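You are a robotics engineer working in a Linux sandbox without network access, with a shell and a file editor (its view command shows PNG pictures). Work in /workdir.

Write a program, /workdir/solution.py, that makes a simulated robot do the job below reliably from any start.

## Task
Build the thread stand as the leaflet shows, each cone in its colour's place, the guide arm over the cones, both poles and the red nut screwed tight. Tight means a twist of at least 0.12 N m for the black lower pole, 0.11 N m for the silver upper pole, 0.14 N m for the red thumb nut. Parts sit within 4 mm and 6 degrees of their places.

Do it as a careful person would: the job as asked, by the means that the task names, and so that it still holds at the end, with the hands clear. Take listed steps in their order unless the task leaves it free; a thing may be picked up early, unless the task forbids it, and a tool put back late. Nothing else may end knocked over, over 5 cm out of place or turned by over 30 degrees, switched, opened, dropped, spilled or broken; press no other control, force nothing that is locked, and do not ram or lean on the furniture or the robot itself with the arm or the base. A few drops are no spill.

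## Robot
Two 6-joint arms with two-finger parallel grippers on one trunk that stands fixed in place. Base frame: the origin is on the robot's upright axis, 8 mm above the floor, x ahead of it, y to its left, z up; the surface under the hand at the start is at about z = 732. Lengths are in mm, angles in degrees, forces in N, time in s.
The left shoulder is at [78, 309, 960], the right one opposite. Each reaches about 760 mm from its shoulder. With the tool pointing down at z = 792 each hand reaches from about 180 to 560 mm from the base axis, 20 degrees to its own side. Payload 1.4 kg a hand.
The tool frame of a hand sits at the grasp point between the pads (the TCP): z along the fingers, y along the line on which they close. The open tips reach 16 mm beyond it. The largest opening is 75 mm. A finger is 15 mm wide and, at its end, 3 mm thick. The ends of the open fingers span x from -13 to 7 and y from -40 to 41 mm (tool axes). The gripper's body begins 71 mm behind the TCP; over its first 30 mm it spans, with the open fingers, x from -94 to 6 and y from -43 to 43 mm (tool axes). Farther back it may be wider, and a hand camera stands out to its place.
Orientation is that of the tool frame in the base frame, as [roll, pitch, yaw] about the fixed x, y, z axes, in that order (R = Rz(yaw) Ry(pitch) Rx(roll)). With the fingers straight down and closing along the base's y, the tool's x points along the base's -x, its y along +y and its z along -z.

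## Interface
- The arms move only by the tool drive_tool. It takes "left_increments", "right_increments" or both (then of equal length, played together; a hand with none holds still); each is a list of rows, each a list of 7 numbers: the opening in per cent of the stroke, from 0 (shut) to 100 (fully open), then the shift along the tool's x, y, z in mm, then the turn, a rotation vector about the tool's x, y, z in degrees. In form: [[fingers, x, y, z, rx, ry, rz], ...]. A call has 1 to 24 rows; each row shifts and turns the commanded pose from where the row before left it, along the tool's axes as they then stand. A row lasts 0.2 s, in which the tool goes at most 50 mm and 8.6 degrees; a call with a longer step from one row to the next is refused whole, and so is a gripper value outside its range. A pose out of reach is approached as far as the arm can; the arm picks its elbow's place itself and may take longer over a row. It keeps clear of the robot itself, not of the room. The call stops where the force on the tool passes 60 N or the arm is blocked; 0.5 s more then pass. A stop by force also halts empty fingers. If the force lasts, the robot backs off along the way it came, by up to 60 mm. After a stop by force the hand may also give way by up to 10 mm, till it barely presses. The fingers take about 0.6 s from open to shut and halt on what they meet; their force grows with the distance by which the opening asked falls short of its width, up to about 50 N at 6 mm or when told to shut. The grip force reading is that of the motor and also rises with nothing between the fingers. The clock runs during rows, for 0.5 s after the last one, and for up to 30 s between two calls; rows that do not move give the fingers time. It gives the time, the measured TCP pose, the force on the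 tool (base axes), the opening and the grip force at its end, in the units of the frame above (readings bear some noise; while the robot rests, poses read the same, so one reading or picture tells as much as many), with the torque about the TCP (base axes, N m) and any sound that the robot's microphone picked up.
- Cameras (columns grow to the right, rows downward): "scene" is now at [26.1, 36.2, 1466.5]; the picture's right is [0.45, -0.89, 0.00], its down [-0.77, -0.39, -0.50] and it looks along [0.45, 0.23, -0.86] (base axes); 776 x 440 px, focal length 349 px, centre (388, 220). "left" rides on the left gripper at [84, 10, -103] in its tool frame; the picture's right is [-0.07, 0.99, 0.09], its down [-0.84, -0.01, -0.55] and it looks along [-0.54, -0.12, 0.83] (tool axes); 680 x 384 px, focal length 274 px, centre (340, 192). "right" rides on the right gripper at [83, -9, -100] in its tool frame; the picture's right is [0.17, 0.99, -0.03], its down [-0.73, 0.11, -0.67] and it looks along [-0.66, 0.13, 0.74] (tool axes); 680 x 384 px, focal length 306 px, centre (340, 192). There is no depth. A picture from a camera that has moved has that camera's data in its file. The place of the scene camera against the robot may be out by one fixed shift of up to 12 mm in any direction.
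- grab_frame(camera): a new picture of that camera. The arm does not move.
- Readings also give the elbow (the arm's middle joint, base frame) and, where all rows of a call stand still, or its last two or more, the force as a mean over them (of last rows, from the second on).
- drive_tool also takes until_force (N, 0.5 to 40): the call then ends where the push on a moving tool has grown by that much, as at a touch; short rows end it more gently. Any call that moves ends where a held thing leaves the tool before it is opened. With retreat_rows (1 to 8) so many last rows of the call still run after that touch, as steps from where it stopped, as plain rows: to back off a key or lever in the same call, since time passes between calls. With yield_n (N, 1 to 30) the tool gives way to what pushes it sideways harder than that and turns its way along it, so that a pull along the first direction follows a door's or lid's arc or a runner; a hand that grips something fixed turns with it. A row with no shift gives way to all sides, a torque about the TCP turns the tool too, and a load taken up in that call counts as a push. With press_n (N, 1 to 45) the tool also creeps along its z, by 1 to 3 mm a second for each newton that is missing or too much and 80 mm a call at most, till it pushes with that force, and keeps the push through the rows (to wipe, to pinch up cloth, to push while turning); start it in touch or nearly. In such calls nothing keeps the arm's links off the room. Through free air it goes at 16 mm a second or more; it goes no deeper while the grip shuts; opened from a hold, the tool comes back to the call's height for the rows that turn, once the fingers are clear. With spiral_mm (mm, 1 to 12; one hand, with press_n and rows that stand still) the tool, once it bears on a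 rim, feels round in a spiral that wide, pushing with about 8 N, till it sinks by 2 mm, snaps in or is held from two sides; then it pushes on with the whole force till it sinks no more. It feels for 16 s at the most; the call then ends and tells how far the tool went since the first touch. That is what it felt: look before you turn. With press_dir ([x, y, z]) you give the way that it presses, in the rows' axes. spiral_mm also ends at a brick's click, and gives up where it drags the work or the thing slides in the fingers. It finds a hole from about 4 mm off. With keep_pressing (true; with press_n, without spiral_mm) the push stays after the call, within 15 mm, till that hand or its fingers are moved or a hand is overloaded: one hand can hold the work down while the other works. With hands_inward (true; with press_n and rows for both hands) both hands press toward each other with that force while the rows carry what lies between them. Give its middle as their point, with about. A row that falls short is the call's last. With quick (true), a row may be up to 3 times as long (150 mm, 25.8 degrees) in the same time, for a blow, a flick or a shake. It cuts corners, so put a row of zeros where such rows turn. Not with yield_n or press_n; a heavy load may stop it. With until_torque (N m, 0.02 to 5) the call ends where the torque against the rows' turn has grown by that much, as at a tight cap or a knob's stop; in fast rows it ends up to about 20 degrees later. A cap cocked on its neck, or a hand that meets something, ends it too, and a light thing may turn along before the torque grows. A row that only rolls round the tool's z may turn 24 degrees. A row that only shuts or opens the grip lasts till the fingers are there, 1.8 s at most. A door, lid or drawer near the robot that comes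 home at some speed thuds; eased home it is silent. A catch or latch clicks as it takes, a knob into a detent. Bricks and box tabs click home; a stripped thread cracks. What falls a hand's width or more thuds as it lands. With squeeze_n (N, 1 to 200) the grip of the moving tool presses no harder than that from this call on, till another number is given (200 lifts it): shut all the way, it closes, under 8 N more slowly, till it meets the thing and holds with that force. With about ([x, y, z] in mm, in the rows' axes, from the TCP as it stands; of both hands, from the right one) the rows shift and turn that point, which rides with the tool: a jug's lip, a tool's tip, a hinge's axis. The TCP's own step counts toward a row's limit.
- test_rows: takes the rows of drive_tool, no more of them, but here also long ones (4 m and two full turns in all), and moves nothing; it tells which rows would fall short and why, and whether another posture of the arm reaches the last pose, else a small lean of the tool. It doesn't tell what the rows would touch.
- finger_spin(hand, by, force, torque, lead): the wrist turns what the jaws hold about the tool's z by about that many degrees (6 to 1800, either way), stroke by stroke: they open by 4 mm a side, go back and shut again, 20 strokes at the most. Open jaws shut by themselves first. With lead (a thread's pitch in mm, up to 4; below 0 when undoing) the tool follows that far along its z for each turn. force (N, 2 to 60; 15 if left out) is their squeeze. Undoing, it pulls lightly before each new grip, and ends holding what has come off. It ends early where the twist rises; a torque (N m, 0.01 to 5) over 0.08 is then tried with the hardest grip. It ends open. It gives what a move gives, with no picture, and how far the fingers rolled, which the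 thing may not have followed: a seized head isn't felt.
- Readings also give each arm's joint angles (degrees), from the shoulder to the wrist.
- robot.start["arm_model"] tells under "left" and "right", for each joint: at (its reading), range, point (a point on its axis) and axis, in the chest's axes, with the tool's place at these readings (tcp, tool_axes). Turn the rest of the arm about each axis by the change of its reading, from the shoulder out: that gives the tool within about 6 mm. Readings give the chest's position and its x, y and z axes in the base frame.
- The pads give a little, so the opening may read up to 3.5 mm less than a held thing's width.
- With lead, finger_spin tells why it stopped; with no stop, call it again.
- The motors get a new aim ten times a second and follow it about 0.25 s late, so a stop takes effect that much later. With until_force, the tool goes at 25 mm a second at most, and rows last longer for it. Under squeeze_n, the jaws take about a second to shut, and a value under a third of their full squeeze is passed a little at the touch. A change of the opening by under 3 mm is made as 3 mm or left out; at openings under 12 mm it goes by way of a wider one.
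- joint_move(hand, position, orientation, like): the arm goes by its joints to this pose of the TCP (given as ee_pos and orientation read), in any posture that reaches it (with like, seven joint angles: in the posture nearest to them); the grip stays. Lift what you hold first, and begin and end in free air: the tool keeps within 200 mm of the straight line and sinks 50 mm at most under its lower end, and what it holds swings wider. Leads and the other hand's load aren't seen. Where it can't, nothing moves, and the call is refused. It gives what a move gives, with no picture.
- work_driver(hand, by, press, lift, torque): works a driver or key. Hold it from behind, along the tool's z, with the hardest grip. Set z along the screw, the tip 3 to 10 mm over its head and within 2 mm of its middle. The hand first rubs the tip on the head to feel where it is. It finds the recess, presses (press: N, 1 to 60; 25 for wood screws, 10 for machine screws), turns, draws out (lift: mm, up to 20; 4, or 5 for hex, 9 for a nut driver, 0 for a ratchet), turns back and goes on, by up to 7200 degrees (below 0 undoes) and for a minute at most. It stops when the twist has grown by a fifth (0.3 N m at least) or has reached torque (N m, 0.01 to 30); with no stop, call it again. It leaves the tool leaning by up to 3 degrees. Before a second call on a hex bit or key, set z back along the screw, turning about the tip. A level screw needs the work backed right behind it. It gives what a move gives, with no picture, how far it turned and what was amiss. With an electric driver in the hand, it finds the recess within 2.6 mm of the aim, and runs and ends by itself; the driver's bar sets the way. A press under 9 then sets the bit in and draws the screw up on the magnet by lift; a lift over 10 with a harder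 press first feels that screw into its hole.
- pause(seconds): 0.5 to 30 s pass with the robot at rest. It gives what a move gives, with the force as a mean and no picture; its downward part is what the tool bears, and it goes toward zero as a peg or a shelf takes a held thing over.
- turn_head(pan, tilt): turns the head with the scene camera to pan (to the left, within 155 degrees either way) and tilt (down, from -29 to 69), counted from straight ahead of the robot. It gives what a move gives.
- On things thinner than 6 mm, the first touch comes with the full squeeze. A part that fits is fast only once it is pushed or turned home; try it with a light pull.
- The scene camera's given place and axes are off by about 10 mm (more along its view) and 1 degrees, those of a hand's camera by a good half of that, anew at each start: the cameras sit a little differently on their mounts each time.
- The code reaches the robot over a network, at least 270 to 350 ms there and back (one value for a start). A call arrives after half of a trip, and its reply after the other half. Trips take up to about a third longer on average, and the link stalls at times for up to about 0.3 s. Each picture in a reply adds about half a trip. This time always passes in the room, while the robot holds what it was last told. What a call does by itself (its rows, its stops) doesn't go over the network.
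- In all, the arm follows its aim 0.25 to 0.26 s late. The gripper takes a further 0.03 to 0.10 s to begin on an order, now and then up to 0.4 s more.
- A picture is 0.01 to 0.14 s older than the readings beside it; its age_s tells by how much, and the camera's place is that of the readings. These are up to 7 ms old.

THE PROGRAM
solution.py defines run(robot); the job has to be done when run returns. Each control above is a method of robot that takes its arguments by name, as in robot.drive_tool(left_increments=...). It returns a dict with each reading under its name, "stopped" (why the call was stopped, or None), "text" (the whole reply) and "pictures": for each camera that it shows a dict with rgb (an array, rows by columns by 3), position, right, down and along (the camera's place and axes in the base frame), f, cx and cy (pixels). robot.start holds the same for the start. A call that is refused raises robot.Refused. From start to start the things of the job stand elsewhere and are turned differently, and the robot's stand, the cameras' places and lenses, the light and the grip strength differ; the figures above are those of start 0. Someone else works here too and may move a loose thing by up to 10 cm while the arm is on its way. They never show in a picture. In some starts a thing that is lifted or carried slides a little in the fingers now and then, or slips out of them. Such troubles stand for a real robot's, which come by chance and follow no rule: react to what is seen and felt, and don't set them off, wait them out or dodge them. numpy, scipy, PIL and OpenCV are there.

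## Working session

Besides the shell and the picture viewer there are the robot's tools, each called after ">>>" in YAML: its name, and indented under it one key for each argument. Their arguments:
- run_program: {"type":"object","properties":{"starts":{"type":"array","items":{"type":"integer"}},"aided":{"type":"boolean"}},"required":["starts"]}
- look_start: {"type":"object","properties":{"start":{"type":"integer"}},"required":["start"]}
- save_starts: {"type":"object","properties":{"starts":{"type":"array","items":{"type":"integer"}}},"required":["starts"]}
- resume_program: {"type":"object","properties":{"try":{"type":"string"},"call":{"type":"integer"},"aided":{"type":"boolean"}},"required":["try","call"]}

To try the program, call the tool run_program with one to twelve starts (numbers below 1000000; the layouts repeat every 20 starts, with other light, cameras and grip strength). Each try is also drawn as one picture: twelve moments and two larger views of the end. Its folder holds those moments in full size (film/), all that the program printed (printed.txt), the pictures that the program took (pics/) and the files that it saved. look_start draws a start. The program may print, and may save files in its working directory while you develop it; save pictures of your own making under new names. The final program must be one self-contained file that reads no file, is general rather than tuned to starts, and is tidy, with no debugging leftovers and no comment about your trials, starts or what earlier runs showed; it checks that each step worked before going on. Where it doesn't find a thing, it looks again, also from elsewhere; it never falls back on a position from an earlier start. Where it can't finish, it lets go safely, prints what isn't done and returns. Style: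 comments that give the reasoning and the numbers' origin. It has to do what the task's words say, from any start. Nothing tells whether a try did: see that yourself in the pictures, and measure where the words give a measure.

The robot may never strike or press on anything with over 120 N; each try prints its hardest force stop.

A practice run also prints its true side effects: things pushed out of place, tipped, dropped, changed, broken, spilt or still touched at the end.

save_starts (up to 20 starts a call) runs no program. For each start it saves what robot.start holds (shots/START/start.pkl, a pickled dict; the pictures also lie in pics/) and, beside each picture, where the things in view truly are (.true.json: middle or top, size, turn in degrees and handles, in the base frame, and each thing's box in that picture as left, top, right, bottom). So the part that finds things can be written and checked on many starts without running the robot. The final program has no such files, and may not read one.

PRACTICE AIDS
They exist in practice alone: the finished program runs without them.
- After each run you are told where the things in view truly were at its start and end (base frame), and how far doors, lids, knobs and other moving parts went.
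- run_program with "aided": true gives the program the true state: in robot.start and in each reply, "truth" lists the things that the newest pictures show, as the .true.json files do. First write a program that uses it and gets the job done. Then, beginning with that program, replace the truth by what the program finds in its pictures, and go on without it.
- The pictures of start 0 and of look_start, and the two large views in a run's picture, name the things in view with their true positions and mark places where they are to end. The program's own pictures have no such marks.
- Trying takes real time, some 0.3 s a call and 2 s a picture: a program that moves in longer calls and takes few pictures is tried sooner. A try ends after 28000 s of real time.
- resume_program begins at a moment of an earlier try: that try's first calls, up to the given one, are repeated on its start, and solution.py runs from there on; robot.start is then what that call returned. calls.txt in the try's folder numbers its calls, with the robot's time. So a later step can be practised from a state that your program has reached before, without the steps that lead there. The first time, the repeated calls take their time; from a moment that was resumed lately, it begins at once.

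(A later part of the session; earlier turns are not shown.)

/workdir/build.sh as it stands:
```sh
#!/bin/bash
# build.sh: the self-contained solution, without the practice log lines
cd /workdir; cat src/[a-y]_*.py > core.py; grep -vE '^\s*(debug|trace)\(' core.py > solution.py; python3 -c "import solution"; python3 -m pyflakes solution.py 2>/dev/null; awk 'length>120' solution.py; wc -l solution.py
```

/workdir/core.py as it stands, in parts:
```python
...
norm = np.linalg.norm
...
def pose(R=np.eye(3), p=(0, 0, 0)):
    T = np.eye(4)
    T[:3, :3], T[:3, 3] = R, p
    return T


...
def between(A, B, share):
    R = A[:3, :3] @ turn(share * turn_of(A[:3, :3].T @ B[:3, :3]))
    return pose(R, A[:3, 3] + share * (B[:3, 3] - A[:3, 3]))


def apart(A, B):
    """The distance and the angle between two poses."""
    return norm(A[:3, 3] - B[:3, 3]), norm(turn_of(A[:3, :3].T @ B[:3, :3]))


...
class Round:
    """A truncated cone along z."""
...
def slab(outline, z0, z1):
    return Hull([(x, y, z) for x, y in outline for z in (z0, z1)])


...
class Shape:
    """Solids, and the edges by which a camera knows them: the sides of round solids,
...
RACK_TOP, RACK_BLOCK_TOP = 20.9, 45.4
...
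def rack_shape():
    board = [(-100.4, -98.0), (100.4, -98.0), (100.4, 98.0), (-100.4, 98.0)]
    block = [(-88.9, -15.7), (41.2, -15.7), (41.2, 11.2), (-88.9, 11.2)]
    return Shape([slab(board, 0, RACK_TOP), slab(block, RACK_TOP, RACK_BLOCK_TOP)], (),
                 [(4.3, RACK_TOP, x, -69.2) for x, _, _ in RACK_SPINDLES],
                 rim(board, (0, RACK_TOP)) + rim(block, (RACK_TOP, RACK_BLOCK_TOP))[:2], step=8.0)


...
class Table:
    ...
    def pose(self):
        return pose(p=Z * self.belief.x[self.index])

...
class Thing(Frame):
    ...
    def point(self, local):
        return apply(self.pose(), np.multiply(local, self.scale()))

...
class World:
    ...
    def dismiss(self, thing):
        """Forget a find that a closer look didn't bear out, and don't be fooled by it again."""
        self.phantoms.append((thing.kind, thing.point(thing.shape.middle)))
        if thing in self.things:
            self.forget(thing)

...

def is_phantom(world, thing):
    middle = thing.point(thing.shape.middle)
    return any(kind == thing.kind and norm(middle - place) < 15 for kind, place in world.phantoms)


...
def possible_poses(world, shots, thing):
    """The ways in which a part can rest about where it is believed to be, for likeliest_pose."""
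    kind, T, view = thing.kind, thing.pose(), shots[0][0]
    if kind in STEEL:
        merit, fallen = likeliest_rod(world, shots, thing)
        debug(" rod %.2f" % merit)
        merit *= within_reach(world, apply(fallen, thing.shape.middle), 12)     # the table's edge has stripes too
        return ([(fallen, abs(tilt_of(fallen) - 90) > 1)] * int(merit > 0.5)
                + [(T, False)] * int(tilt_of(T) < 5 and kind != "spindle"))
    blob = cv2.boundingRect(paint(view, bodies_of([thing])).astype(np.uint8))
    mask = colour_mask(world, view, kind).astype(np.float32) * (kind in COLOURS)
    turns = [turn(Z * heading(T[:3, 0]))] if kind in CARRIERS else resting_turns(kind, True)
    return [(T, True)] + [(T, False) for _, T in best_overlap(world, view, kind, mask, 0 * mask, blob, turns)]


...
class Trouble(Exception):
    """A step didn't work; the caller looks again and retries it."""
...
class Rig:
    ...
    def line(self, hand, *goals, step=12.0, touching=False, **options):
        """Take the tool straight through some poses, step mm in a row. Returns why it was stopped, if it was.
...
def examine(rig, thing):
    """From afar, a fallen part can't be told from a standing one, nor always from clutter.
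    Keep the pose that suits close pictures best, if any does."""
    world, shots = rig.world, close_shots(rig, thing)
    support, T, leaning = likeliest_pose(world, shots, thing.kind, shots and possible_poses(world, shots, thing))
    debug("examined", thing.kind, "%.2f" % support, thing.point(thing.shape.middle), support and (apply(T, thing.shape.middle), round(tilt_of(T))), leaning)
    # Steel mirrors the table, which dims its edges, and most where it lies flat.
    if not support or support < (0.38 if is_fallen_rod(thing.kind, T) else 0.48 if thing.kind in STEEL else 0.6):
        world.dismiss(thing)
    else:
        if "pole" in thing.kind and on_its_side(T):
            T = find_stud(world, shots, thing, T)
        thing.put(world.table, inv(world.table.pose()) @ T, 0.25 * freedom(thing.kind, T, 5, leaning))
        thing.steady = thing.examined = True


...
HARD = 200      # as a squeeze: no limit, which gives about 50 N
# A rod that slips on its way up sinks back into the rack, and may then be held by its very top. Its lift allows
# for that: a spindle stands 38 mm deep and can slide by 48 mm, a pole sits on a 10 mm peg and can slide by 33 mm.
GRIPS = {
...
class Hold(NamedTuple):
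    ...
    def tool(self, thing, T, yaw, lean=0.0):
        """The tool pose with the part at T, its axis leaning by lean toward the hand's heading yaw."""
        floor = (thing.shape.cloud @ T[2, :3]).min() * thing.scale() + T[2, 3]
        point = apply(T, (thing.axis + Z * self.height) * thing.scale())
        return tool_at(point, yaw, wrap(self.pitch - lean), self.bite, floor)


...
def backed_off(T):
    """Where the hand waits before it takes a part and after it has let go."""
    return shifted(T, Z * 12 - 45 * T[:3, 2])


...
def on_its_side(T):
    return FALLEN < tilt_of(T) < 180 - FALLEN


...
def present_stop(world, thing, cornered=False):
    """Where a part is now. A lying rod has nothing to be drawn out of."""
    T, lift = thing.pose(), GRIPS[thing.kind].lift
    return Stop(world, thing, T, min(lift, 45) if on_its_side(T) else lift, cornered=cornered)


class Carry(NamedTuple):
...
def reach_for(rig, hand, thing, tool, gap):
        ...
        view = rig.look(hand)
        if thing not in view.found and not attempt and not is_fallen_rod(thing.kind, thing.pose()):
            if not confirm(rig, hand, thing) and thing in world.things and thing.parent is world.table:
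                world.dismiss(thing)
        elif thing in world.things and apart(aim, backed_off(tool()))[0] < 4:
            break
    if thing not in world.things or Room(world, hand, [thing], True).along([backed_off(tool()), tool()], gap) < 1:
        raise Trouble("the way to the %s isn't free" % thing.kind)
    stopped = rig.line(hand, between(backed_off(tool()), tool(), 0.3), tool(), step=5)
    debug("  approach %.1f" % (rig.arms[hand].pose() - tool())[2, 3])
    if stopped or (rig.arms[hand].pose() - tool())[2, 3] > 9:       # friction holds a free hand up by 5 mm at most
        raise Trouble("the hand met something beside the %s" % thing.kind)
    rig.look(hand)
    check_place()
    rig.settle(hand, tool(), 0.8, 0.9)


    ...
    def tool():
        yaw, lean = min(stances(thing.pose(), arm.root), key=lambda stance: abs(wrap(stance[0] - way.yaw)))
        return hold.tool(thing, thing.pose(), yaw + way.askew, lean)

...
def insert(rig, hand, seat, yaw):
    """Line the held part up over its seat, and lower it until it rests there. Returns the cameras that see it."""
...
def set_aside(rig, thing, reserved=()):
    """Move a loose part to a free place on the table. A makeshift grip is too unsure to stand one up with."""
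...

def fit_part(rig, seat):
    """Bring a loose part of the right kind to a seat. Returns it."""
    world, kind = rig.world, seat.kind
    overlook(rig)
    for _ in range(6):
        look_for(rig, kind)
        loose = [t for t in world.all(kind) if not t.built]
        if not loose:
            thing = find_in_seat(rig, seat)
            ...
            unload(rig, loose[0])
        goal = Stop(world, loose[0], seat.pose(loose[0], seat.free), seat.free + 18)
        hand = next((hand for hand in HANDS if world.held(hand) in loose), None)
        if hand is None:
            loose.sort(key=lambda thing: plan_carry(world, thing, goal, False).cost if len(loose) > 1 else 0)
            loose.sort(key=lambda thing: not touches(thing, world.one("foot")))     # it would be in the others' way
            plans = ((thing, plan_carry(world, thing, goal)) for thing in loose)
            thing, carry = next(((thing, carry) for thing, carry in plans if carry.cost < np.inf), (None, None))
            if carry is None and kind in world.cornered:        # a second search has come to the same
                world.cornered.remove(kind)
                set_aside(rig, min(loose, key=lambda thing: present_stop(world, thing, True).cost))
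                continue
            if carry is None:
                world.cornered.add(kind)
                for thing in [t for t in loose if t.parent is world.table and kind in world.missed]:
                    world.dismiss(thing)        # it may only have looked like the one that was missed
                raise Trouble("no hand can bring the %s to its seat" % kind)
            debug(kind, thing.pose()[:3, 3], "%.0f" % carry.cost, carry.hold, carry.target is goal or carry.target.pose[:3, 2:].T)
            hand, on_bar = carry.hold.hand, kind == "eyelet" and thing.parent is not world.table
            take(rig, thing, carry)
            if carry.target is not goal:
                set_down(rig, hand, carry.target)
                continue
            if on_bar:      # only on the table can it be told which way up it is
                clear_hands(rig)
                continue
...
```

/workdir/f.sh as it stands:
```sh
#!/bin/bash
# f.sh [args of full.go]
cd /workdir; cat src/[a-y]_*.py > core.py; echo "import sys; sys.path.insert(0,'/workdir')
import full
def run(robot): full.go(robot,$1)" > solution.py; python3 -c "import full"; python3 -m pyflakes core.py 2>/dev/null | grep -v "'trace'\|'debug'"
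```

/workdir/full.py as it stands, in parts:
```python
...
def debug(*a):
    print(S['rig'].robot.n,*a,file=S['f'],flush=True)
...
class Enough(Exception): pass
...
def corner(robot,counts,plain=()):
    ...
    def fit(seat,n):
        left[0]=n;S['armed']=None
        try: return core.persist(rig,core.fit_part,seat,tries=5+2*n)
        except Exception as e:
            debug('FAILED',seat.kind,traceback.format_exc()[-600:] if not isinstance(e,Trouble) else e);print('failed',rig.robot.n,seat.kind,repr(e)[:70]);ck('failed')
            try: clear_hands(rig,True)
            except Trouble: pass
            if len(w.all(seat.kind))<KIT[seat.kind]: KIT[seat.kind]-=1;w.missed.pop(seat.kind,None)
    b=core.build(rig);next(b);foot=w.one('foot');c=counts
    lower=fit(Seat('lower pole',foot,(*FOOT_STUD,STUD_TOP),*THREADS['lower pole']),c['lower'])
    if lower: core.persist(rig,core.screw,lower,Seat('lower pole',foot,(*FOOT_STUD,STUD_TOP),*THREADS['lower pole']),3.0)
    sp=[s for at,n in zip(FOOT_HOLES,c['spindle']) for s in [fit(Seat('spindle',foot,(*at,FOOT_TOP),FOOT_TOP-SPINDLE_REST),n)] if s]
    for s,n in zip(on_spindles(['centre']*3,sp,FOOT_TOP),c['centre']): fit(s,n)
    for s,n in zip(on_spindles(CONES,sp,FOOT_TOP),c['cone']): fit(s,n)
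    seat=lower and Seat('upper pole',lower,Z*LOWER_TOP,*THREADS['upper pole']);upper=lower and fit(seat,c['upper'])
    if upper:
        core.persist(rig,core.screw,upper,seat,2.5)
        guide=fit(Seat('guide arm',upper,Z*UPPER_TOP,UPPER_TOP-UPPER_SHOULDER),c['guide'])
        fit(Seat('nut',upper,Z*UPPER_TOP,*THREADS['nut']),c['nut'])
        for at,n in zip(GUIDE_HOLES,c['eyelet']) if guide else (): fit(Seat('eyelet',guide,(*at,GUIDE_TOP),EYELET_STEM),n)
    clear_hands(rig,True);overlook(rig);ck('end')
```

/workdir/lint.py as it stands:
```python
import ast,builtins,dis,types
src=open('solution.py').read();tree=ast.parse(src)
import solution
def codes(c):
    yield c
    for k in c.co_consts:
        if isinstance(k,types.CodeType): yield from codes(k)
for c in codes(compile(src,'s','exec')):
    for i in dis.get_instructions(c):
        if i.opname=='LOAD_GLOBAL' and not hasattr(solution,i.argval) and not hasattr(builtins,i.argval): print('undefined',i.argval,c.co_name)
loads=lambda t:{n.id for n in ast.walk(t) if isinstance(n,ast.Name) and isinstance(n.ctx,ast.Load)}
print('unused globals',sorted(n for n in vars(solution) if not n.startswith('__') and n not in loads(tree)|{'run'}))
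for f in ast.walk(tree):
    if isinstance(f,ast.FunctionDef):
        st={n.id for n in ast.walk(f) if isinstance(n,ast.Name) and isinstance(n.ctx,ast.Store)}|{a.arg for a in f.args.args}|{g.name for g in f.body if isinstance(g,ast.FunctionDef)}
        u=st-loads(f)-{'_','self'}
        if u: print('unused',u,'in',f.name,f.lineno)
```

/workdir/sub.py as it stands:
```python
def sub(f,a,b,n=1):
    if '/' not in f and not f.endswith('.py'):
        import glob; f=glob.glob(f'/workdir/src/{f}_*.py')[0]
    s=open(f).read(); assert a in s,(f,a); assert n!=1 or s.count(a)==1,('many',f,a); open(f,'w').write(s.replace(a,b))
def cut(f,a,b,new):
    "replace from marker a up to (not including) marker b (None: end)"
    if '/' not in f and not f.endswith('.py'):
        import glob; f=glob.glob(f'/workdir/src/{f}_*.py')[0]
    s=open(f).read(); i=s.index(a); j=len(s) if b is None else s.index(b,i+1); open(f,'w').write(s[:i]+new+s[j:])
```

```bash
cd /workdir && sed -n 458,690p src/e_find.py; sed -n 1,110p src/f_motion.py
```

```text
def find_one(world, view, kind, fallen=False):
    """Look in a picture for one more thing of a kind; add it to the world if it is there."""
    vague = kind in CARRIERS or fallen and kind not in COLOURS
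    others = [t for t in world.things if t.kind not in CARRIERS or vague or t.kind == "rack" and kind in CONES]
    unknown = paint(view, bodies_of(others) + world.robot_bodies(), 1)
    if kind == "centre" and not fallen:
        guesses = guess_centres(world, view, unknown)
    else:
        guesses = guess_by_patches(world, view, kind, colour_mask(world, view, kind), unknown, fallen)
    for T, leaning in itertools.product(guesses[:5], (False, True)[:1 + fallen]):
        # The rack's board is square, so its holes and block have to tell its front.
        spins = (0, 90, 180, 270) if kind == "rack" else (0,)
        spin = min(spins, key=lambda spin: abs(wrap(heading(T[:3, 1]) + spin)))
        ray = view.camera.pose()[:3, 3] - T[:3, 3]
        T = shifted(T @ pose(turn(Z * spin)), 9 * leaning * unit(ray))
        thing = try_pose(world, view, kind, T, freedom(kind, T, 2 + 0.004 * norm(ray), leaning))
        if thing:
            return thing
    return None


def find_fallen(world, view, kind):
    """The same for a thing that may lie on any face."""
    if kind not in COLOURS and view.changed is not None:
        return find_by_change(world, view, kind) or "pole" in kind and find_on_rack(world, view, kind)
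    return find_one(world, view, kind, fallen=True) or "pole" in kind and find_on_rack(world, view, kind)


def find_leaflet(world, view):
    """Slide the leaflet's pattern of ink and paper over the table behind the foot."""
    ink = on_leaflet([(-130, 232), (-150, 238), (-170, 240), (-185, 240), (135, 60), (150, 65), (172, 65), (185, 60),
                      (145, 35), (175, 35), (-55, 218), (40, 222), (70, 217), (150, 224), (180, 217), (-165, 128),
                      (-140, 122), (-70, 126), (-40, 120)])
    paper = on_leaflet([(u, v) for u in (-195, -95, 10, 95, 205) for v in (272, 95)]
                       + [(60, 308), (120, 308), (190, 308), (-160, 205), (160, 18), (100, 45), (-110, 45),
                          (10, 45), (105, 150), (205, 150), (10, 150)])
    light = cv2.GaussianBlur(tones(world, view)[..., 0], (0, 0), 1.2)
    foot, C, guesses = world.one("foot").pose()[:3, 3], view.camera.pose(), []
    places = foot + np.array(list(itertools.product(range(40, 400, 7), range(-350, 550, 7), [0])))
    for yaw, size in itertools.product(range(-122, -57, 4), np.arange(0.76, 1.07, 0.05)):
        R = turn(Z * yaw)
        dark, bright = (sample(light, view.project(places[:, None] + P @ R.T * size, C)) for P in (ink, paper))
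        contrast = bright.mean(1) - 2 * bright.std(1) - np.maximum(dark, -0.9).mean(1)
        guesses.append((contrast.max(), size, pose(R, level(places[contrast.argmax()]))))
    for _, size, T in sorted(guesses, key=lambda guess: -guess[0])[:3]:
        world.belief.reset(world.leaflet_size, size, [0.025])
        leaflet = world.add("leaflet", world.table, T, lying(8, 3, 2, 0.5))
        if world.fit(view, [leaflet], world.blockers(), lambda t: t.match > 0.75):
            break
        world.forget(leaflet)


def read_colour_order(world, view):
    """The cones from left to right, from step 6 and from the picture of the finished stand.
    None unless one order fits clearly best."""
    leaflet, tone = world.one("leaflet"), tones(world, view)
    printed = {"teal cone": (-0.7, 0.0), "orange cone": (0.6, -0.5), "cream cone": (0.05, -0.2)}
    misfits = dict.fromkeys(itertools.permutations(CONES), 0.0)
    for spots in ([(-77.5, 164), (-53.5, 160), (-30.5, 156)], [(34.5, 46), (54.5, 42.5), (72, 39)]):
        P = leaflet.point(on_leaflet(spots))
        uv = np.round(view.project(P)).astype(int)
        if (view.inside(uv) & world.visible(P, view.camera.pose()[:3, 3], world.blockers(), leaflet)).all():
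            for order in misfits:
                misfits[order] += np.sum((tone[uv[:, 1], uv[:, 0], 1:] - [printed[cone] for cone in order]) ** 2)
    first, second = sorted(misfits, key=misfits.get)[:2]
    return first if misfits[second] - misfits[first] > 0.2 else None


def find_on_rack(world, view, kind):
    """The poles mirror the rack, so there they show by their edges rather than their colour.
    They stand behind its block, one on either side."""
    rack = world.one("rack")
    if rack is None:
        return None
    others = paint(view, bodies_of([t for t in world.things if t is not rack]), 2)
    trials = [trial(world, view, kind, pose(p=rack.point([x, 63, RACK_TOP])), lying(11), others) for x in (-43, 43)]
    support, T = max(trials, key=lambda result: result[0])
    return try_pose(world, view, kind, T, lying(4), others) if support > 0.65 else None


def find_missing(world, view):
    """Add whatever of the kit isn't known yet and shows in this picture. Steel that was missed is left
    to a closer search, since wood grain can pass for it."""
    for kind, count in KIT.items():
        sought = kind != "spindle" and not (kind in STEEL and kind in world.missed)
        while sought and len(world.all(kind)) < count:
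            thing = (find_on_rack if "pole" in kind else find_one)(world, view, kind)
            if thing is None:
                break
            if kind == "rack":
                for place in RACK_SPINDLES:
                    world.add("spindle", thing, pose(p=place), lying(0.2, tilt=0.4))
        if kind == "foot" and world.one("foot") and not world.one("leaflet") and view.camera.parent is world.head:
            find_leaflet(world, view)


def refit(world, view, thing):
    """Try whether the picture agrees clearly better if the thing has moved a little.
    In a hand it may have slid farther; to believe that takes a still better fit."""
    before, match, support = world.belief.P, thing.match, thing.support
    held = isinstance(thing.parent, Arm)

    def better(t):
        if held:    # too dark there to go by colour; but had it slid very far, it would have fallen out
            return t.support > support + gain and apart(t.home, t.relative())[0] < 0.6 * t.shape.radius
        likely = plausible if t.parent is world.table else has_colour
        return t.support > support + gain and t.match > 0.7 and likely(world, view, t)

    for width, gain in ((1, 0.15), (2.7, 0.3))[:1 + (held and support < 0.65)]:
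        world.belief.P = before.copy()
        thing.loosen(width * thing.leeway())
        if world.fit(view, [thing], world.blockers(), better):
            thing.absorb()
            return True
    world.belief.P, thing.match, thing.support = before, match, support
    return False


def follow_slide(world, view, rod):
    """A rod that has slid down in the fingers still lies on its old side edges. So see whether they run on below it."""
    eye, P = view.camera.pose()[:3, 3], rod.point(np.outer(np.arange(1, 46), -Z))
    side = unit(np.cross(P[-1] - P[0], P[0] - eye)) * rod.shape.solids[0].r0 * rod.scale()
    left, right = view.project(P - side), view.project(P + side)
    others = paint(view, bodies_of([t for t in world.things if t.kind in RODS and t is not rod]), 2)
    shows = world.visible(P, eye, world.blockers(), rod)
    for uv in (left, right):
        offset, weight = view.nearest_edges(uv, unit(right - left), 1.0)
        shows &= (np.abs(offset) < 1.2) & (weight > 0.4) & view.inside(uv) & ~others[pixels_of(view, uv)]
    run = np.cumsum(shows - 0.6)
    if run.max() > 1.8:     # some 5 mm of edges; a smaller slide is within the fit's reach
        debug("slid", rod.kind, run.argmax() + 1, "%.1f" % run.max())
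        rod.local = rod.home = rod.local @ pose(p=-Z * (run.argmax() + 1))
        rod.loosen(0.5 * rod.leeway()[:, 6:])
        world.fit(view, [rod], world.blockers())


def relocate(world, view, carrier):
    """Look all over a picture for the foot or the rack. If it shows better elsewhere, what is on it goes along."""
    load = [t for t in loose_parts(world) if touches(t, carrier) and t.pose()[2, 3] > world.table_z() + 15]
    family = [t for t in world.things if t.root() is carrier] + load
    world.things = [t for t in world.things if t not in family]
    before = world.belief.x.copy(), world.belief.P.copy()
    twin = find_one(world, view, carrier.kind)
    if twin:
        motion = twin.relative() @ inv(carrier.relative())
        world.forget(twin)
        world.belief.x, world.belief.P = before
        debug("  twin %.2f>%.2f" % (carrier.support, twin.support), "%.1f mm %.1f deg" % apart(motion @ carrier.relative(), carrier.relative()))
        for thing in family if twin.support > carrier.support + 0.08 else ():
            if thing.parent is world.table:
                thing.put(world.table, motion @ thing.relative(), lying(2, thing is carrier))
    world.things = family + world.things


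def follow_stand(world, view):
    """A push or a twist can slide the foot, which by then is partly hidden. Try whether it and the parts
    that sit fast on it agree better with a picture if they have moved as a whole."""
    belief, foot, fits = world.belief, world.one("foot"), []
    parts = [t for t in world.things if t.parent is foot and t.kind not in ("guide arm", "eyelet")]
    homes = [shifted(t.home, Z * (t.local - t.home)[2, 3] * (t.kind in THREADS)) for t in parts]
    before, places = (belief.x, belief.P), [t.local for t in parts]
    for thing, home in zip(parts, homes):
        thing.local = home
    blockers = world.blockers()
    shown = [t for t in [foot, *parts] if world.outline(view, t, blockers)]
    for width in (0.05, 1, 2.5) if foot in shown else ():
        belief.x, belief.P = before[0].copy(), np.zeros_like(before[1])
        foot.loosen(width * lying(3, 4, 0))
        world.fit(view, shown, blockers)
        fits.append((np.mean([t.support for t in shown + [foot] * 2]), foot.relative()))
    belief.x, belief.P = before
    support, T = max(fits, key=lambda fit: fit[0], default=(0, None))
    # A stand at rest gains up to 0.03 by the freedom, one that has slid by 2 mm more than 0.1.
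    if support > 0.8 and support > fits[0][0] + 0.06:
        debug("stand moved", apart(foot.relative(), T), "%.2f>%.2f" % (fits[0][0], support))
        foot.put(world.table, T, lying(1, 0.7))
        for thing in parts:
            thing.loosen(0.3 * thing.leeway())
    else:
        for thing, place in zip(parts, places):
            thing.local = place


def fit_swing(world, view, guide):
    """Find how far the guide arm has swung on its pole: roughly by its green, then by its edges."""
    def swung(angle):
        guide.local = turned(guide.home, Z * angle, apply(guide.home, guide.axis))
        return coverage(world, view, guide)

    world.belief.reset(guide.index, 0, np.zeros(6))
    swung(max(range(-180, 180, 3), key=swung))
    guide.loosen(0.6 * guide.leeway())
    return bool(world.fit(view, [guide], world.blockers()))


def in_plain_view(view, thing):
    """Whether most of a thing shows, and from above. At a grazing angle, things merge with those behind."""
    return thing.shown > 0.5 and unit(view.camera.pose()[:3, 3] - thing.point(thing.shape.middle))[2] > 0.33


def keep_up(world, view):
    """Track the known things in a picture. One that doesn't match is looked for close by. A loose
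    one is forgotten if its colour has gone too: someone has moved it, or it never was there."""
    if view.camera.parent is world.head and any(t.built for t in world.things):
        follow_stand(world, view)
    found = world.track(view)
    for thing in list(world.things):
        if thing.match is None or thing.shown < 0.3:
            continue
        if isinstance(thing.parent, Arm):
            if (found or thing.parent is view.camera.parent) and thing.support < 0.85 and refit(world, view, thing):
                found.append(thing)
            if thing in found and thing.kind in RODS and tilt_of(thing.pose()) < 15:
                follow_slide(world, view, thing)
        elif thing.kind == "guide arm" and thing.built and thing in found:
            # The nut lifts its drooping bar. A fit that is off by the bar's thickness still matches half its edges.
            if thing.support < 0.8 and view.camera.parent is not world.head:
                refit(world, view, thing)
        elif thing.kind == "rack" and thing in found:
            # One that has slid along its own edges still matches half of them.
            if thing.support < 0.8 and view.camera.parent is world.head:
                relocate(world, view, thing)
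        elif found and thing not in found and (thing.parent is not world.table or in_plain_view(view, thing)):
            if refit(world, view, thing):
                found.append(thing)
            elif thing.kind in ("foot", "rack"):
                relocate(world, view, thing)
            elif thing.parent is world.table and not has_colour(world, view, thing):
                world.miss(thing)
    return found


# ----------------------------------------------------------------------------
# Moving without touching anything.
# ----------------------------------------------------------------------------
class Trouble(Exception):
    """A step didn't work; the caller looks again and retries it."""


class NoWay(Trouble):
    """An arm has no free way to a pose; nothing has moved."""


class Room:
    """All that one arm has to keep clear of, as points, frozen at this moment."""

    def __init__(self, world, hand, without=(), close_work=False, reserved=(), slid=0.0):
        """For close work the other arm is taken to be out of the way, and the fingers, which then move
        slowly and under the camera, need a third of the clearance. reserved: more bodies to avoid.
        slid: how far the arm's load may have slid down its axis unseen."""
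        self.world, self.hand, self.arm, self.close_work = world, hand, world.arms[hand], close_work
        things = [t for t in world.things if t not in without and t.root().parent is not self.arm]
        # A thing that is missed may still be where it was, until it is found again.
        missed = [body for kind, body in world.missed.items() if len(world.all(kind)) < KIT[kind] and not close_work]
        bodies = [*bodies_of(things), *missed, *reserved, *world.robot_bodies([] if close_work else [OTHER[hand]])]
        self.points = np.vstack([apply(T, shape.cloud * scale) for shape, T, scale in bodies])
        self.squares, self.floor = (self.points ** 2).sum(1), world.table_z() + world.unseen_height
        held = world.held(hand)
        self.load = [(held.shape, held.relative() @ pose(p=-Z * by), held.scale())
                     for by in {0.0, slid} if held and held not in without]

    def clearance(self, bodies, enough=60.0):
        """The least distance of some bodies from the room, or enough if it is more."""
        for shape, T, scale in bodies:
            middle = apply(T, shape.middle * scale)
            enough = min(enough, (shape.cloud @ T[2, :3]).min() * scale + T[2, 3] - self.floor)
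            reach = shape.radius * scale + max(enough, 0)
            P = self.points[self.squares - self.points @ (2 * middle) < reach ** 2 - middle @ middle]
            P = apply(inv(T), P) / scale
            P = P[((P > shape.low - max(enough, 0)) & (P < shape.high + max(enough, 0))).all(1)]
            if len(P):
                enough = min(enough, shape.distance(P).min() * scale)
        return enough

    def around(self, q, gap=None, enough=60.0):
        """The clearance of the arm and its load at these joint angles."""
        bodies = self.world.arm_bodies(self.hand, q, gap)[:-1]
        tool = bodies[2][1]
        if self.close_work:
            enough, bodies = 3 * self.clearance(bodies[:2], enough / 3), bodies[2:]
        return self.clearance(bodies + [(shape, tool @ T, scale) for shape, T, scale in self.load], enough)

    def along(self, poses, gap=None, enough=60.0):
        """The least clearance on straight lines through some tool poses; -99 if out of reach."""
        for A, B in zip(poses, poses[1:]):
            for share in np.linspace(0, 1, int(max(apart(A, B)) / 12) + 2):
                q = self.arm.solve(between(A, B, share))
                if joint_room(q) < 0:
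                    return -99.0
                enough = self.around(q, gap, enough)
                if enough < 0:
                    return enough
        return enough

    def route(self, start, goal, margin):
        """Joint angles to pass on the way, found by growing a tree from both ends, or None.
        The margin that is asked grows from what there is at the ends."""
        ends = [(self.arm.pose(q)[:3, 3], min(0.7 * c, c - 1.5)) for q in (start, goal) for c in [self.around(q)]]
        random, trees = np.random.default_rng(0), [[[start]], [[goal]]]

        def spare(q):
            at = self.arm.pose(q)[:3, 3]
            return self.around(q) - min(margin, *(least + 0.007 * margin * norm(at - end) for end, least in ends))

        def passable(a, b):
            length, done = np.abs(b - a) @ LEVERS, 0.0
            while done < length:
                more = spare(a + (b - a) * done / length)
                if more < 0:
                    return False
                done += more + 10
            return True

        def anywhere(wild):
            """Between the ends, with the shoulder leaning back, which lifts the hand and draws it in."""
            via = start + (goal - start) * np.clip(random.uniform(-0.3, 1.3), 0, 1)
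            return via + wild * random.uniform(0.2, 1) * random.normal([0, -25, 0, 0, 0, 0], [20, 15, 20, 20, 15, 15])

        def onward(tree):
            """A short way on from a branch, mostly upward; that gets out of narrow places."""
            T = self.arm.pose(tree[random.integers(len(tree))][-1])
            return self.arm.solve(shifted(turned(T, Z * random.normal(0, 15), T[:3, 3]), random.normal(Z * 45, 40)))

        path = [start, goal] if passable(start, goal) else None
        for attempt in range(400):
            if path:
                break
            via = onward(trees[attempt % 2]) if attempt > 30 and attempt % 3 else anywhere(min(1, 0.3 + attempt / 60))
            if joint_room(via) < 0 or spare(via) < 0:
                continue
            links = []
            for tree in trees:
                near = sorted(tree, key=lambda branch: np.abs(branch[-1] - via) @ LEVERS)[:3]
                link = next((branch for branch in near if passable(branch[-1], via)), None)
                if link:
                    tree.append(link + [via])
                    links.append(link)
            if len(links) == 2:
                path = links[0] + [via] + links[1][::-1]
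        for i in range(len(path or ()) - 2, 0, -1):
```

```bash
cd /workdir && sed -n 110,230p src/f_motion.py; sed -n 95,175p src/d_world.py
```

```text
        for i in range(len(path or ()) - 2, 0, -1):
            if passable(path[i - 1], path[i + 1]):
                del path[i]
        return path


LEVERS = np.array([700, 700, 500, 270, 200, 120]) * RAD     # mm that a degree of each joint moves the hand at most
SIGHT = unit([-0.35, 0, 0.94])      # in tool axes: where a hand's camera sees past the fingers
PARKED = {hand: pose(tool_turn(60 * side, 20), (200, 560 * side, 1030)) for hand, side in zip(HANDS, (1, -1))}


class Rig:
    """The robot's controls, with every reply and picture passed on to the world."""

    def __init__(self, robot):
        self.robot, self.reply, self.world = robot, robot.start, World(robot.start)
        self.arms = self.world.arms
        self.opening = {hand: arm.gap for hand, arm in self.arms.items()}       # as last asked, in mm
        self.aims, self.holds = {}, {}

    def call(self, control, **arguments):
        try:
            self.reply = getattr(self.robot, control)(**arguments)
        except self.robot.Refused as refusal:
            raise Trouble("%s was refused: %s" % (control, refusal))
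        for hand, arm in self.arms.items():
            arm.moved_to(read_pose(self.reply, hand))
            arm.gap = self.reply[hand + "_finger_gap"]
        return self.reply["stopped"]

    def picture(self, camera):
        return self.world.view(camera, self.robot.grab_frame(camera=camera)["pictures"][camera])

    def look(self, camera):
        view = self.picture(camera)
        view.found = keep_up(self.world, view)
        if view.found:
            find_missing(self.world, view)
        return view

    def rows(self, hand, angles):
        """The rows that lead through a series of joint readings."""
        poses, opening = [link_frames(hand, q)[6] for q in angles], min(100.0, 100 * self.opening[hand] / STROKE)
        steps = [inv(A) @ B for A, B in zip(poses, poses[1:])]
        return np.round([[opening, *step[:3, 3], *turn_of(step[:3, :3])] for step in steps], 3).tolist()

    def play(self, hand, rows, **options):
        for first in range(0, len(rows), 24):
            if self.call("drive_tool", **{hand + "_increments": rows[first:first + 24]}, **options):
                break
        return self.reply["stopped"]

    def go(self, hand, T, slid=0.0):
        """Take the tool to a pose by a free way. A narrow one is taken at half the speed, so as not to cut corners."""
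        arm = self.arms[hand]
        goal = arm.solve(T)
        if joint_room(goal) < -2:
            raise NoWay("out of the %s arm's reach" % hand)
        room = Room(self.world, hand, slid=slid)
        for pace in (1.0, 0.5):
            path = room.route(arm.q, goal, 22 * pace)
            if path:
                break
        else:
            raise NoWay("no free way for the %s arm" % hand)
        angles = [self.aims.pop(hand, arm.q), arm.q]
        for a, b in zip(path, path[1:]):
            fine = [link_frames(hand, q)[6] for q in np.linspace(a, b, 9)]
            steps = 8 / pace * max(np.max(np.divide(apart(A, B), (40, 8))) for A, B in zip(fine, fine[1:]))
            angles += list(np.linspace(a, b, int(steps) + 2)[1:])
        if self.play(hand, self.rows(hand, angles)):
            raise Trouble("the %s arm was stopped: %s" % (hand, self.reply["stopped"]))

    def line(self, hand, *goals, step=12.0, touching=False, **options):
        """Take the tool straight through some poses, step mm in a row. Returns why it was stopped, if it was.
        The soft arm presses with about 1.3 N for each mm that its aim lies beyond what it touches, so with
        touching that aim is remembered, and the next move begins by taking it back."""
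        arm = self.arms[hand]
        angles = [self.aims.get(hand, arm.solve(arm.pose()))]
        for A, B in zip((arm.pose(angles[0]), *goals), goals):
            count = int(np.max(np.divide(apart(A, B), (step, min(1.5 * step, 7.5))))) + 1
            angles += [arm.solve(between(A, B, share)) for share in np.linspace(0, 1, count + 1)[1:]]
        if min(map(joint_room, angles[1:])) < min(-3, joint_room(arm.q) - 1):
            raise Trouble("out of the %s arm's reach" % hand)
        if self.aims.pop(hand, None) is not None or touching:
            arm.strain()
        if not self.play(hand, self.rows(hand, angles), **options) and touching:
            self.aims[hand] = angles[-1]
        return self.reply["stopped"]

    def relax(self, hand):
        """Stop pressing, or the hand would spring forward as it lets go."""
        if hand in self.aims:
            self.line(hand, self.arms[hand].pose())

    def settle(self, hand, T, within=0.7, height=1.2):
        """Friction leaves the tool about a millimetre off its command, and a joint that breaks
        free overshoots, so add a part of what is missing until it is close, sideways and in height."""
        for _ in range(8):
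            now = self.arms[hand].pose()
            if norm((T[:3, 3] - now[:3, 3]) / (within, within, height)) < 1 and apart(now, T)[1] < 1:
                break
            if self.line(hand, between(now, T, 0.7)):
                raise Trouble("the %s hand is blocked" % hand)

    def fingers(self, hand, opening, **options):
        self.opening[hand] = opening
        self.play(hand, [[min(100.0, 100 * opening / STROKE), 0, 0, 0, 0, 0, 0]], **options)
        return self.arms[hand].gap

    def park(self, hand):
        if apart(self.arms[hand].pose(), PARKED[hand])[0] > 60:
            self.go(hand, PARKED[hand])

    def viewpoint(self, hand, point, yaw, pitch, distance):
        """The tool pose from which the hand's camera has a point well in its picture."""
        R = tool_turn(yaw, pitch)
        return pose(R, point - R @ (self.world.cameras[hand].relative()[:3, 3] + distance * SIGHT))
    def __init__(self, start):
        self.belief = belief = Belief()
        self.table, self.head = Table(belief), Head(belief)
        self.size = belief.add([1.0], [0.025])
        self.leaflet_size = belief.add([1.0], [0.0])
        self.arms = {hand: Arm(belief, hand, start) for hand in HANDS}
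        # The spreads of the cameras' places are the task's figures.
        self.cameras = {"scene": Frame(self.head, np.eye(4), [7, 7, 11, 0.8, 0.8, 0.8])}
        for hand, arm in self.arms.items():
            mount = inv(read_pose(start, hand)) @ camera_pose(start["pictures"][hand])
            self.cameras[hand] = Frame(arm, mount, [4, 4, 4, 0.4, 0.4, 0.4])
        self.things = []
        self.missed = {}            # for a kind, the body of the one that was last missed
        self.phantoms = []          # (kind, place) of dismissed finds
        self.cornered = set()       # the kinds of which a part was last found where no proper grip gets at it
        self.tried = []             # (kind, Hold) of each grasp since a part was last seated
        self.unseen_height = 120.0  # hands stay this far over the table until the survey is done
        self.backdrop = None        # an earlier picture from the head
        self.table_patches = []     # outlines of where the head has seen the table's grey

    def table_z(self):
        return self.table.pose()[2, 3]

    def add(self, kind, parent, local, spread):
        self.things.append(Thing(kind, self.leaflet_size if kind == "leaflet" else self.size, parent, local, spread))
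        return self.things[-1]

    def forget(self, thing):
        for rider in [t for t in self.things if t.parent is thing]:
            self.forget(rider)
        self.things.remove(thing)
        self.belief.reset(thing.index, 0, np.zeros(6))
        self.belief.free += list(thing.index)

    def miss(self, thing):
        """Forget a thing that has left its place."""
        self.missed[thing.kind] = thing.shape, thing.pose(), thing.scale()
        self.forget(thing)

    def dismiss(self, thing):
        """Forget a find that a closer look didn't bear out, and don't be fooled by it again."""
        self.phantoms.append((thing.kind, thing.point(thing.shape.middle)))
        if thing in self.things:
            self.forget(thing)

    def all(self, kind):
        return [t for t in self.things if t.kind == kind]

    def one(self, kind):
        return next(iter(self.all(kind)), None)

    def held(self, hand):
        return next((t for t in self.things if t.parent is self.arms[hand]), None)

    def arm_bodies(self, hand, q=None, gap=None):
        arm = self.arms[hand]
        frames = arm.frames(q)
        return (hand_bodies(frames[6], arm.gap if gap is None else gap)
                + [(WRIST, frames[3], 1.0), (FOREARM, frames[2], 1.0), (UPPER_ARM, frames[1], 1.0)])

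    def robot_bodies(self, hands=HANDS):
        return [body for hand in hands for body in self.arm_bodies(hand)] + [(TRUNK, np.eye(4), 1.0)]

    def view(self, name, picture):
        read = camera_pose(picture)
        if name == "scene":
            self.head.read = read
        else:
            self.arms[name].moved_to(read @ inv(self.cameras[name].local))
        return View(picture, self.cameras[name])

    def blockers(self, hands=HANDS):
        """All that can hide an edge: (shape, inverse pose, scale, thing or None)."""
        return ([(t.shape, inv(t.pose()), t.scale(), t) for t in self.things]
                + [(shape, inv(T), 1.0, None) for shape, T, _ in self.robot_bodies(hands)])

    def visible(self, P, eye, blockers, owner=None):
        """Which points the eye sees. Other bodies are grown, since their edges confuse too."""
        seen = np.ones(len(P), bool)
        middle = P.mean(0)
        width, way = norm(P - middle, axis=1).max(), unit(middle - eye)
```

```bash
cd /workdir && cp -r src src_bak15 && cat > /tmp/e.py <<'EOF'
from sub import *
sub('b','''    return Shape([slab(board, 0, RACK_TOP), slab(block, RACK_TOP, RACK_BLOCK_TOP)], (),''',
'''    pegs = [Round(3.6, RACK_TOP, 3.6, RACK_TOP + 10, x, 69.5) for x in (-47.5, 38.0)]
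    return Shape([slab(board, 0, RACK_TOP), slab(block, RACK_TOP, RACK_BLOCK_TOP), *pegs], (),''')
sub('h','''# A rod that slips on its way up sinks back into the rack, and may then be held by its very top. Its lift allows
# for that: a spindle stands 38 mm deep and can slide by 48 mm, a pole sits on a 10 mm peg and can slide by 33 mm.''',
'''# A rod that slips on its way up sinks back onto the rack, and may then be held by its very top. Its lift allows
# for that: a spindle stands 38 mm deep and can slide by 48 mm, a pole has a 10 mm peg to clear and can slide by 33.''')
sub('i','''    stopped = rig.line(hand, between(backed_off(tool()), tool(), 0.3), tool(), step=5)''',
'''    stopped = rig.line(hand, between(backed_off(tool()), tool(), 0.3), tool(), step=5, until_force=35)''')
sub('i','''    if stopped or (rig.arms[hand].pose() - tool())[2, 3] > 9:       # friction holds a free hand up by 5 mm at most
''','''    # Friction holds a free hand up by 5 mm at most. A fallen part may lie close to something low.
    if stopped or (rig.arms[hand].pose() - tool())[2, 3] > (6.5 if on_its_side(thing.pose()) else 9):
''')
sub('g','(0.38 if is_fallen_rod','(0.3 if is_fallen_rod')
sub('e','int(merit > 0.5)','int(merit > 0.56)')
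sub('e','''def is_phantom(world, thing):
    middle = thing.point(thing.shape.middle)
    return any(kind == thing.kind and norm(middle - place) < 15 for kind, place in world.phantoms)
''','''def is_noted(notes, thing, within=15):
    """Whether a thing is at one of some (kind, place)."""
    middle = thing.point(thing.shape.middle)
    return any(kind == thing.kind and norm(middle - place) < within for kind, place in notes)
''')
sub('e','is_phantom(world, thing)','is_noted(world.phantoms, thing)',n=0)
sub('d','''        self.cornered = set()       # the kinds of which a part was last found where no proper grip gets at it''',
'''        self.cornered = []          # (kind, place) of finds that no proper grip gets at''')
cut('j','            if carry is None and kind in world.cornered:','            debug(kind, thing.pose()','''            if carry is None:
                fetch_cornered(rig, loose)
                continue
''')
sub('j','''def fit_part(rig, seat):''','''def fetch_cornered(rig, loose):
    """No proper grip gets at any of these parts. They may only look like one that was missed,
    so one is fetched out only when a second search has come to the same place."""
    world = rig.world
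    again = [thing for thing in loose if is_noted(world.cornered, thing, 25)]
    if again:
        world.cornered.clear()
        return set_aside(rig, min(again, key=lambda thing: present_stop(world, thing, True).cost))
    for thing in loose:
        world.cornered.append((thing.kind, thing.point(thing.shape.middle)))
        if thing.parent is world.table and thing.kind in world.missed:
            world.dismiss(thing)
    raise Trouble("no hand can bring the %s to its seat" % loose[0].kind)


def fit_part(rig, seat):''')
EOF
PYTHONPATH=. python3 /tmp/e.py && grep -n is_phantom src/*.py *.py | grep -v "^core\|^solution" | head; ./build.sh && python3 lint.py; cat svall.py | head -30; cat cs2.py | head -40
```

```text
        if not is_noted(world.phantoms, thing) and (kind not in world.missed or apart(T, world.missed[kind][1])[0] < 450):
3088 solution.py
unused globals []
from sv import *
for d in sys.argv[1:]:
    O=[];TT={}
    def cb(n,c,w,v,r):
        for t in r.get('truth',[]): TT.setdefault(t['name'],t)
        l=w.one('leaflet')
        if l and (c=='scene' or not w.unseen_height):
            ok=c=='scene' or w.fit(v,[l],w.blockers());o=read_colour_order(w,v);O.append((''.join(x[0] for x in o) if o else '-')+('' if ok else '!'))
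    t0=time.process_time();w=resurvey(d,52,cb=cb).world;l=w.one('leaflet');g=w.one('guide arm');off=g.point(g.shape.middle)-TT['green guide arm']['centre'] if g else 0
    print(d[-3:],round(time.process_time()-t0),l and '%.2f %.2f'%(l.scale(),l.match or 0),*O,'lack',[k for k,n in KIT.items() if len(w.all(k))<n],'unsteady',[t.kind for t in w.things if not t.steady and t.kind in KIT],[(NAME[k][:3],round(norm(w.one(NAME[k]).point(SHAPES[NAME[k]].middle)-off-TT[k]['centre']))) for k in ('black lower pole','silver upper pole','red thumb nut') if k in TT and w.one(NAME[k])],flush=True)
from dv import *
o=pickle.load(open('/tmp/c1.pkl','rb'))+pickle.load(open('/tmp/c2.pkl','rb'))
for k in dict.fromkeys(x[1] for x in o):
    s=[x for x in o if x[1]==k];print(k,len(s),'touching',sum(x[3]<2 for x in s),'no grip',sum(x[4]==np.inf for x in s),'still',sum(x[5]==np.inf for x in s),'t %.1f'%max(x[6] for x in s))
```

```bash
cd /workdir && cat > /tmp/e.py <<'EOF'
from sub import *
sub('e','''        if not is_noted(world.phantoms, thing) and (kind not in world.missed or apart(T, world.missed[kind][1])[0] < 450):
''','''        too_far = kind in world.missed and apart(T, world.missed[kind][1])[0] > 450
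        if not too_far and not is_noted(world.phantoms, thing):
''')
EOF
PYTHONPATH=. python3 /tmp/e.py && ./build.sh && python3 lint.py; ls runs | tail -8; ls runs/*048* -d; ls $(ls -d runs/*048* | head -1) | head
```

```text
3089 solution.py
unused globals []
047_start590
047_start591
047_start592
048_start545
048_start555
048_start564
048_start579
048_start581
runs/048_start545
runs/048_start555
runs/048_start564
runs/048_start579
runs/048_start581
calls.txt
d
film
film.png
pics
printed.txt
solution.py
```

```bash
cd /workdir && (timeout 280 python3 svall.py runs/048_start545 runs/048_start555 runs/048_start581 > o1.txt 2>&1 & timeout 280 python3 svall.py runs/048_start564 runs/048_start579 > o2.txt 2>&1; wait); cat o1.txt o2.txt | cut -c1-250; grep -h "approach" runs/048_*/d/out.txt | awk '{print $3}' | sort -n | awk '{a[NR]=$1} END{print NR, a[1], a[int(NR*0.5)], a[int(NR*0.95)], a[NR-5],a[NR-4],a[NR-3],a[NR-2],a[NR-1],a[NR]}'
```

```text
Traceback (most recent call last):
  File "/workdir/svall.py", line 9, in <module>
    t0=time.process_time();w=resurvey(d,52,cb=cb).world;l=w.one('leaflet');g=w.one('guide arm');off=g.point(g.shape.middle)-TT['green guide arm']['centre'] if g else 0
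                             ~~~~~~~~^^^^^^^^^^^^
  File "/workdir/sv.py", line 5, in resurvey
    L=readlog(d);s=dict(L[0][3]);s['pictures']={c:dict(p,rgb=cv2.imread(f'/workdir/runs/{d}/'+p['rgb'])[...,::-1]) for c,p in s['pictures'].items()}
  File "/workdir/lg.py", line 4, in readlog
    f=open(f'/workdir/runs/{d}/d/log.pkl','rb');L=[]
FileNotFoundError: [Errno 2] No such file or directory: '/workdir/runs/runs/048_start545/d/log.pkl'
Traceback (most recent call last):
  File "/workdir/svall.py", line 9, in <module>
    t0=time.process_time();w=resurvey(d,52,cb=cb).world;l=w.one('leaflet');g=w.one('guide arm');off=g.point(g.shape.middle)-TT['green guide arm']['centre'] if g else 0
                             ~~~~~~~~^^^^^^^^^^^^
  File "/workdir/sv.py", line 5, in resurvey
    L=readlog(d);s=dict(L[0][3]);s['pictures']={c:dict(p,rgb=cv2.imread(f'/workdir/runs/{d}/'+p['rgb'])[...,::-1]) for c,p in s['pictures'].items()}
  File "/workdir/lg.py", line 4, in readlog
    f=open(f'/workdir/runs/{d}/d/log.pkl','rb');L=[]
FileNotFoundError: [Errno 2] No such file or directory: '/workdir/runs/runs/048_start564/d/log.pkl'
114 -3.2 0.5 4.0 4.7 7.1 8.5 13.1 14.5 16.9
```

```bash
cd /workdir && (timeout 280 python3 svall.py 048_start545 048_start555 048_start581 > o1.txt 2>&1 & timeout 280 python3 svall.py 048_start564 048_start579 > o2.txt 2>&1; wait); cat o1.txt o2.txt | cut -c1-250; for f in runs/048_*/d/out.txt; do grep -B1 -A2 -E "approach (7\.1|8\.5|1[0-9]\.)" $f | grep -v "stops so far" | cut -c1-170; done
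```

```text
545 6 0.99 0.76 cot cot cot cot cot cot - lack [] unsteady [] [('low', 2), ('upp', 2)]
555 6 1.00 0.00 toc toc toc toc toc -! lack [] unsteady ['upper pole'] [('low', 3)]
581 6 0.88 0.85 tco tco tco tco tco - lack [] unsteady [] [('low', 6), ('upp', 5), ('nut', 6)]
564 7 0.98 1.00 toc toc toc toc toc toc toc lack [] unsteady ['eyelet'] [('low', 10), ('upp', 6)]
579 6 0.89 0.33 tco tco tco tco tco -! lack [] unsteady ['upper pole'] [('low', 7)]
 [432.35  29.2  737.8 ]]
428   approach 13.1
428 !! Trying again: the hand met something beside the spindle
432 refit rack 12.8 mm 4.3 deg 0.47>1.00
--
464   approach 16.9
464 !! Trying again: the hand met something beside the spindle
511 spindle [ 342.43 -271.2   755.4 ] 76 Hold(hand='right', height=85, bite=11, pitch=72, side=None) True
517   approach 14.5
517 !! Trying again: the hand met something beside the spindle
520   twin 0.62>1.00 10.0 mm 1.3 deg
--
998 upper pole [528.38 169.44 767.09] 84 Hold(hand='left', height=70, bite=11, pitch=84, side=None) True
1004   approach 7.1
1015 !! Trying again: the upper pole slipped out of the fingers
1028  rod 0.45
 [389.37  -4.71 745.57]]
326   approach 8.5
342   > heard: thud, thud
344 forgot [] found 0
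```

```bash
cd /workdir && python3 - <<'EOF'
s=open('full.py').read()
s=s.replace("upper=lower and fit(seat,c['upper'])","upper=lower and 'upper' in c and fit(seat,c['upper'])")
open('full.py','w').write(s)
EOF
./f.sh; cat > solution.py <<'EOF'
import sys; sys.path.insert(0,'/workdir')
import full
def run(robot): full.corner(robot,dict(lower=0,spindle=[1,1,1],centre=[],cone=[]))
EOF
```

```text
(no output)
```

>>> run_program:
  starts: [545,579,562,567,550,573]
  aided: true

```text
start 545: the simulator could not run this start; take another

start 579: the simulator could not run this start; take another

start 562: the simulator could not run this start; take another

start 567: the simulator could not run this start; take another

start 550: the simulator could not run this start; take another

start 573: the simulator could not run this start; take another
```

```bash
cd /workdir; df -h . /tmp | cat; free -m; du -sh runs; ls runs | tail -8; ps aux --sort=-%mem | head -5 | cut -c1-150; ls -la runs/049* 2>/dev/null | head -20
```

```text
Filesystem      Size  Used Avail Use% Mounted on
/dev/vda        252G   16G   66G  19% /
/dev/vda        252G   16G   66G  19% /
               total        used        free      shared  buff/cache   available
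Mem:            3984         427        3386          13         466        3556
Swap:              0           0           0
8.5G	runs
047_start590
047_start591
047_start592
048_start545
048_start555
048_start564
048_start579
048_start581
USER       PID %CPU %MEM    VSZ   RSS TTY      STAT START   TIME COMMAND
root         1  0.6  0.4  70276 16452 ?        S<Ll Jan04  13:18 /process_api --firecracker-init --addr 0.0.0.0:2024 --max-ws-buffer-size 32768 --bloc
agent      450  0.0  0.1   6688  5636 ?        Ss   Jan04   0:01 bash /dev/fd/3
agent    22910  0.0  0.1   7112  4208 ?        R    21:25   0:00 ps aux --sort=-%mem
```

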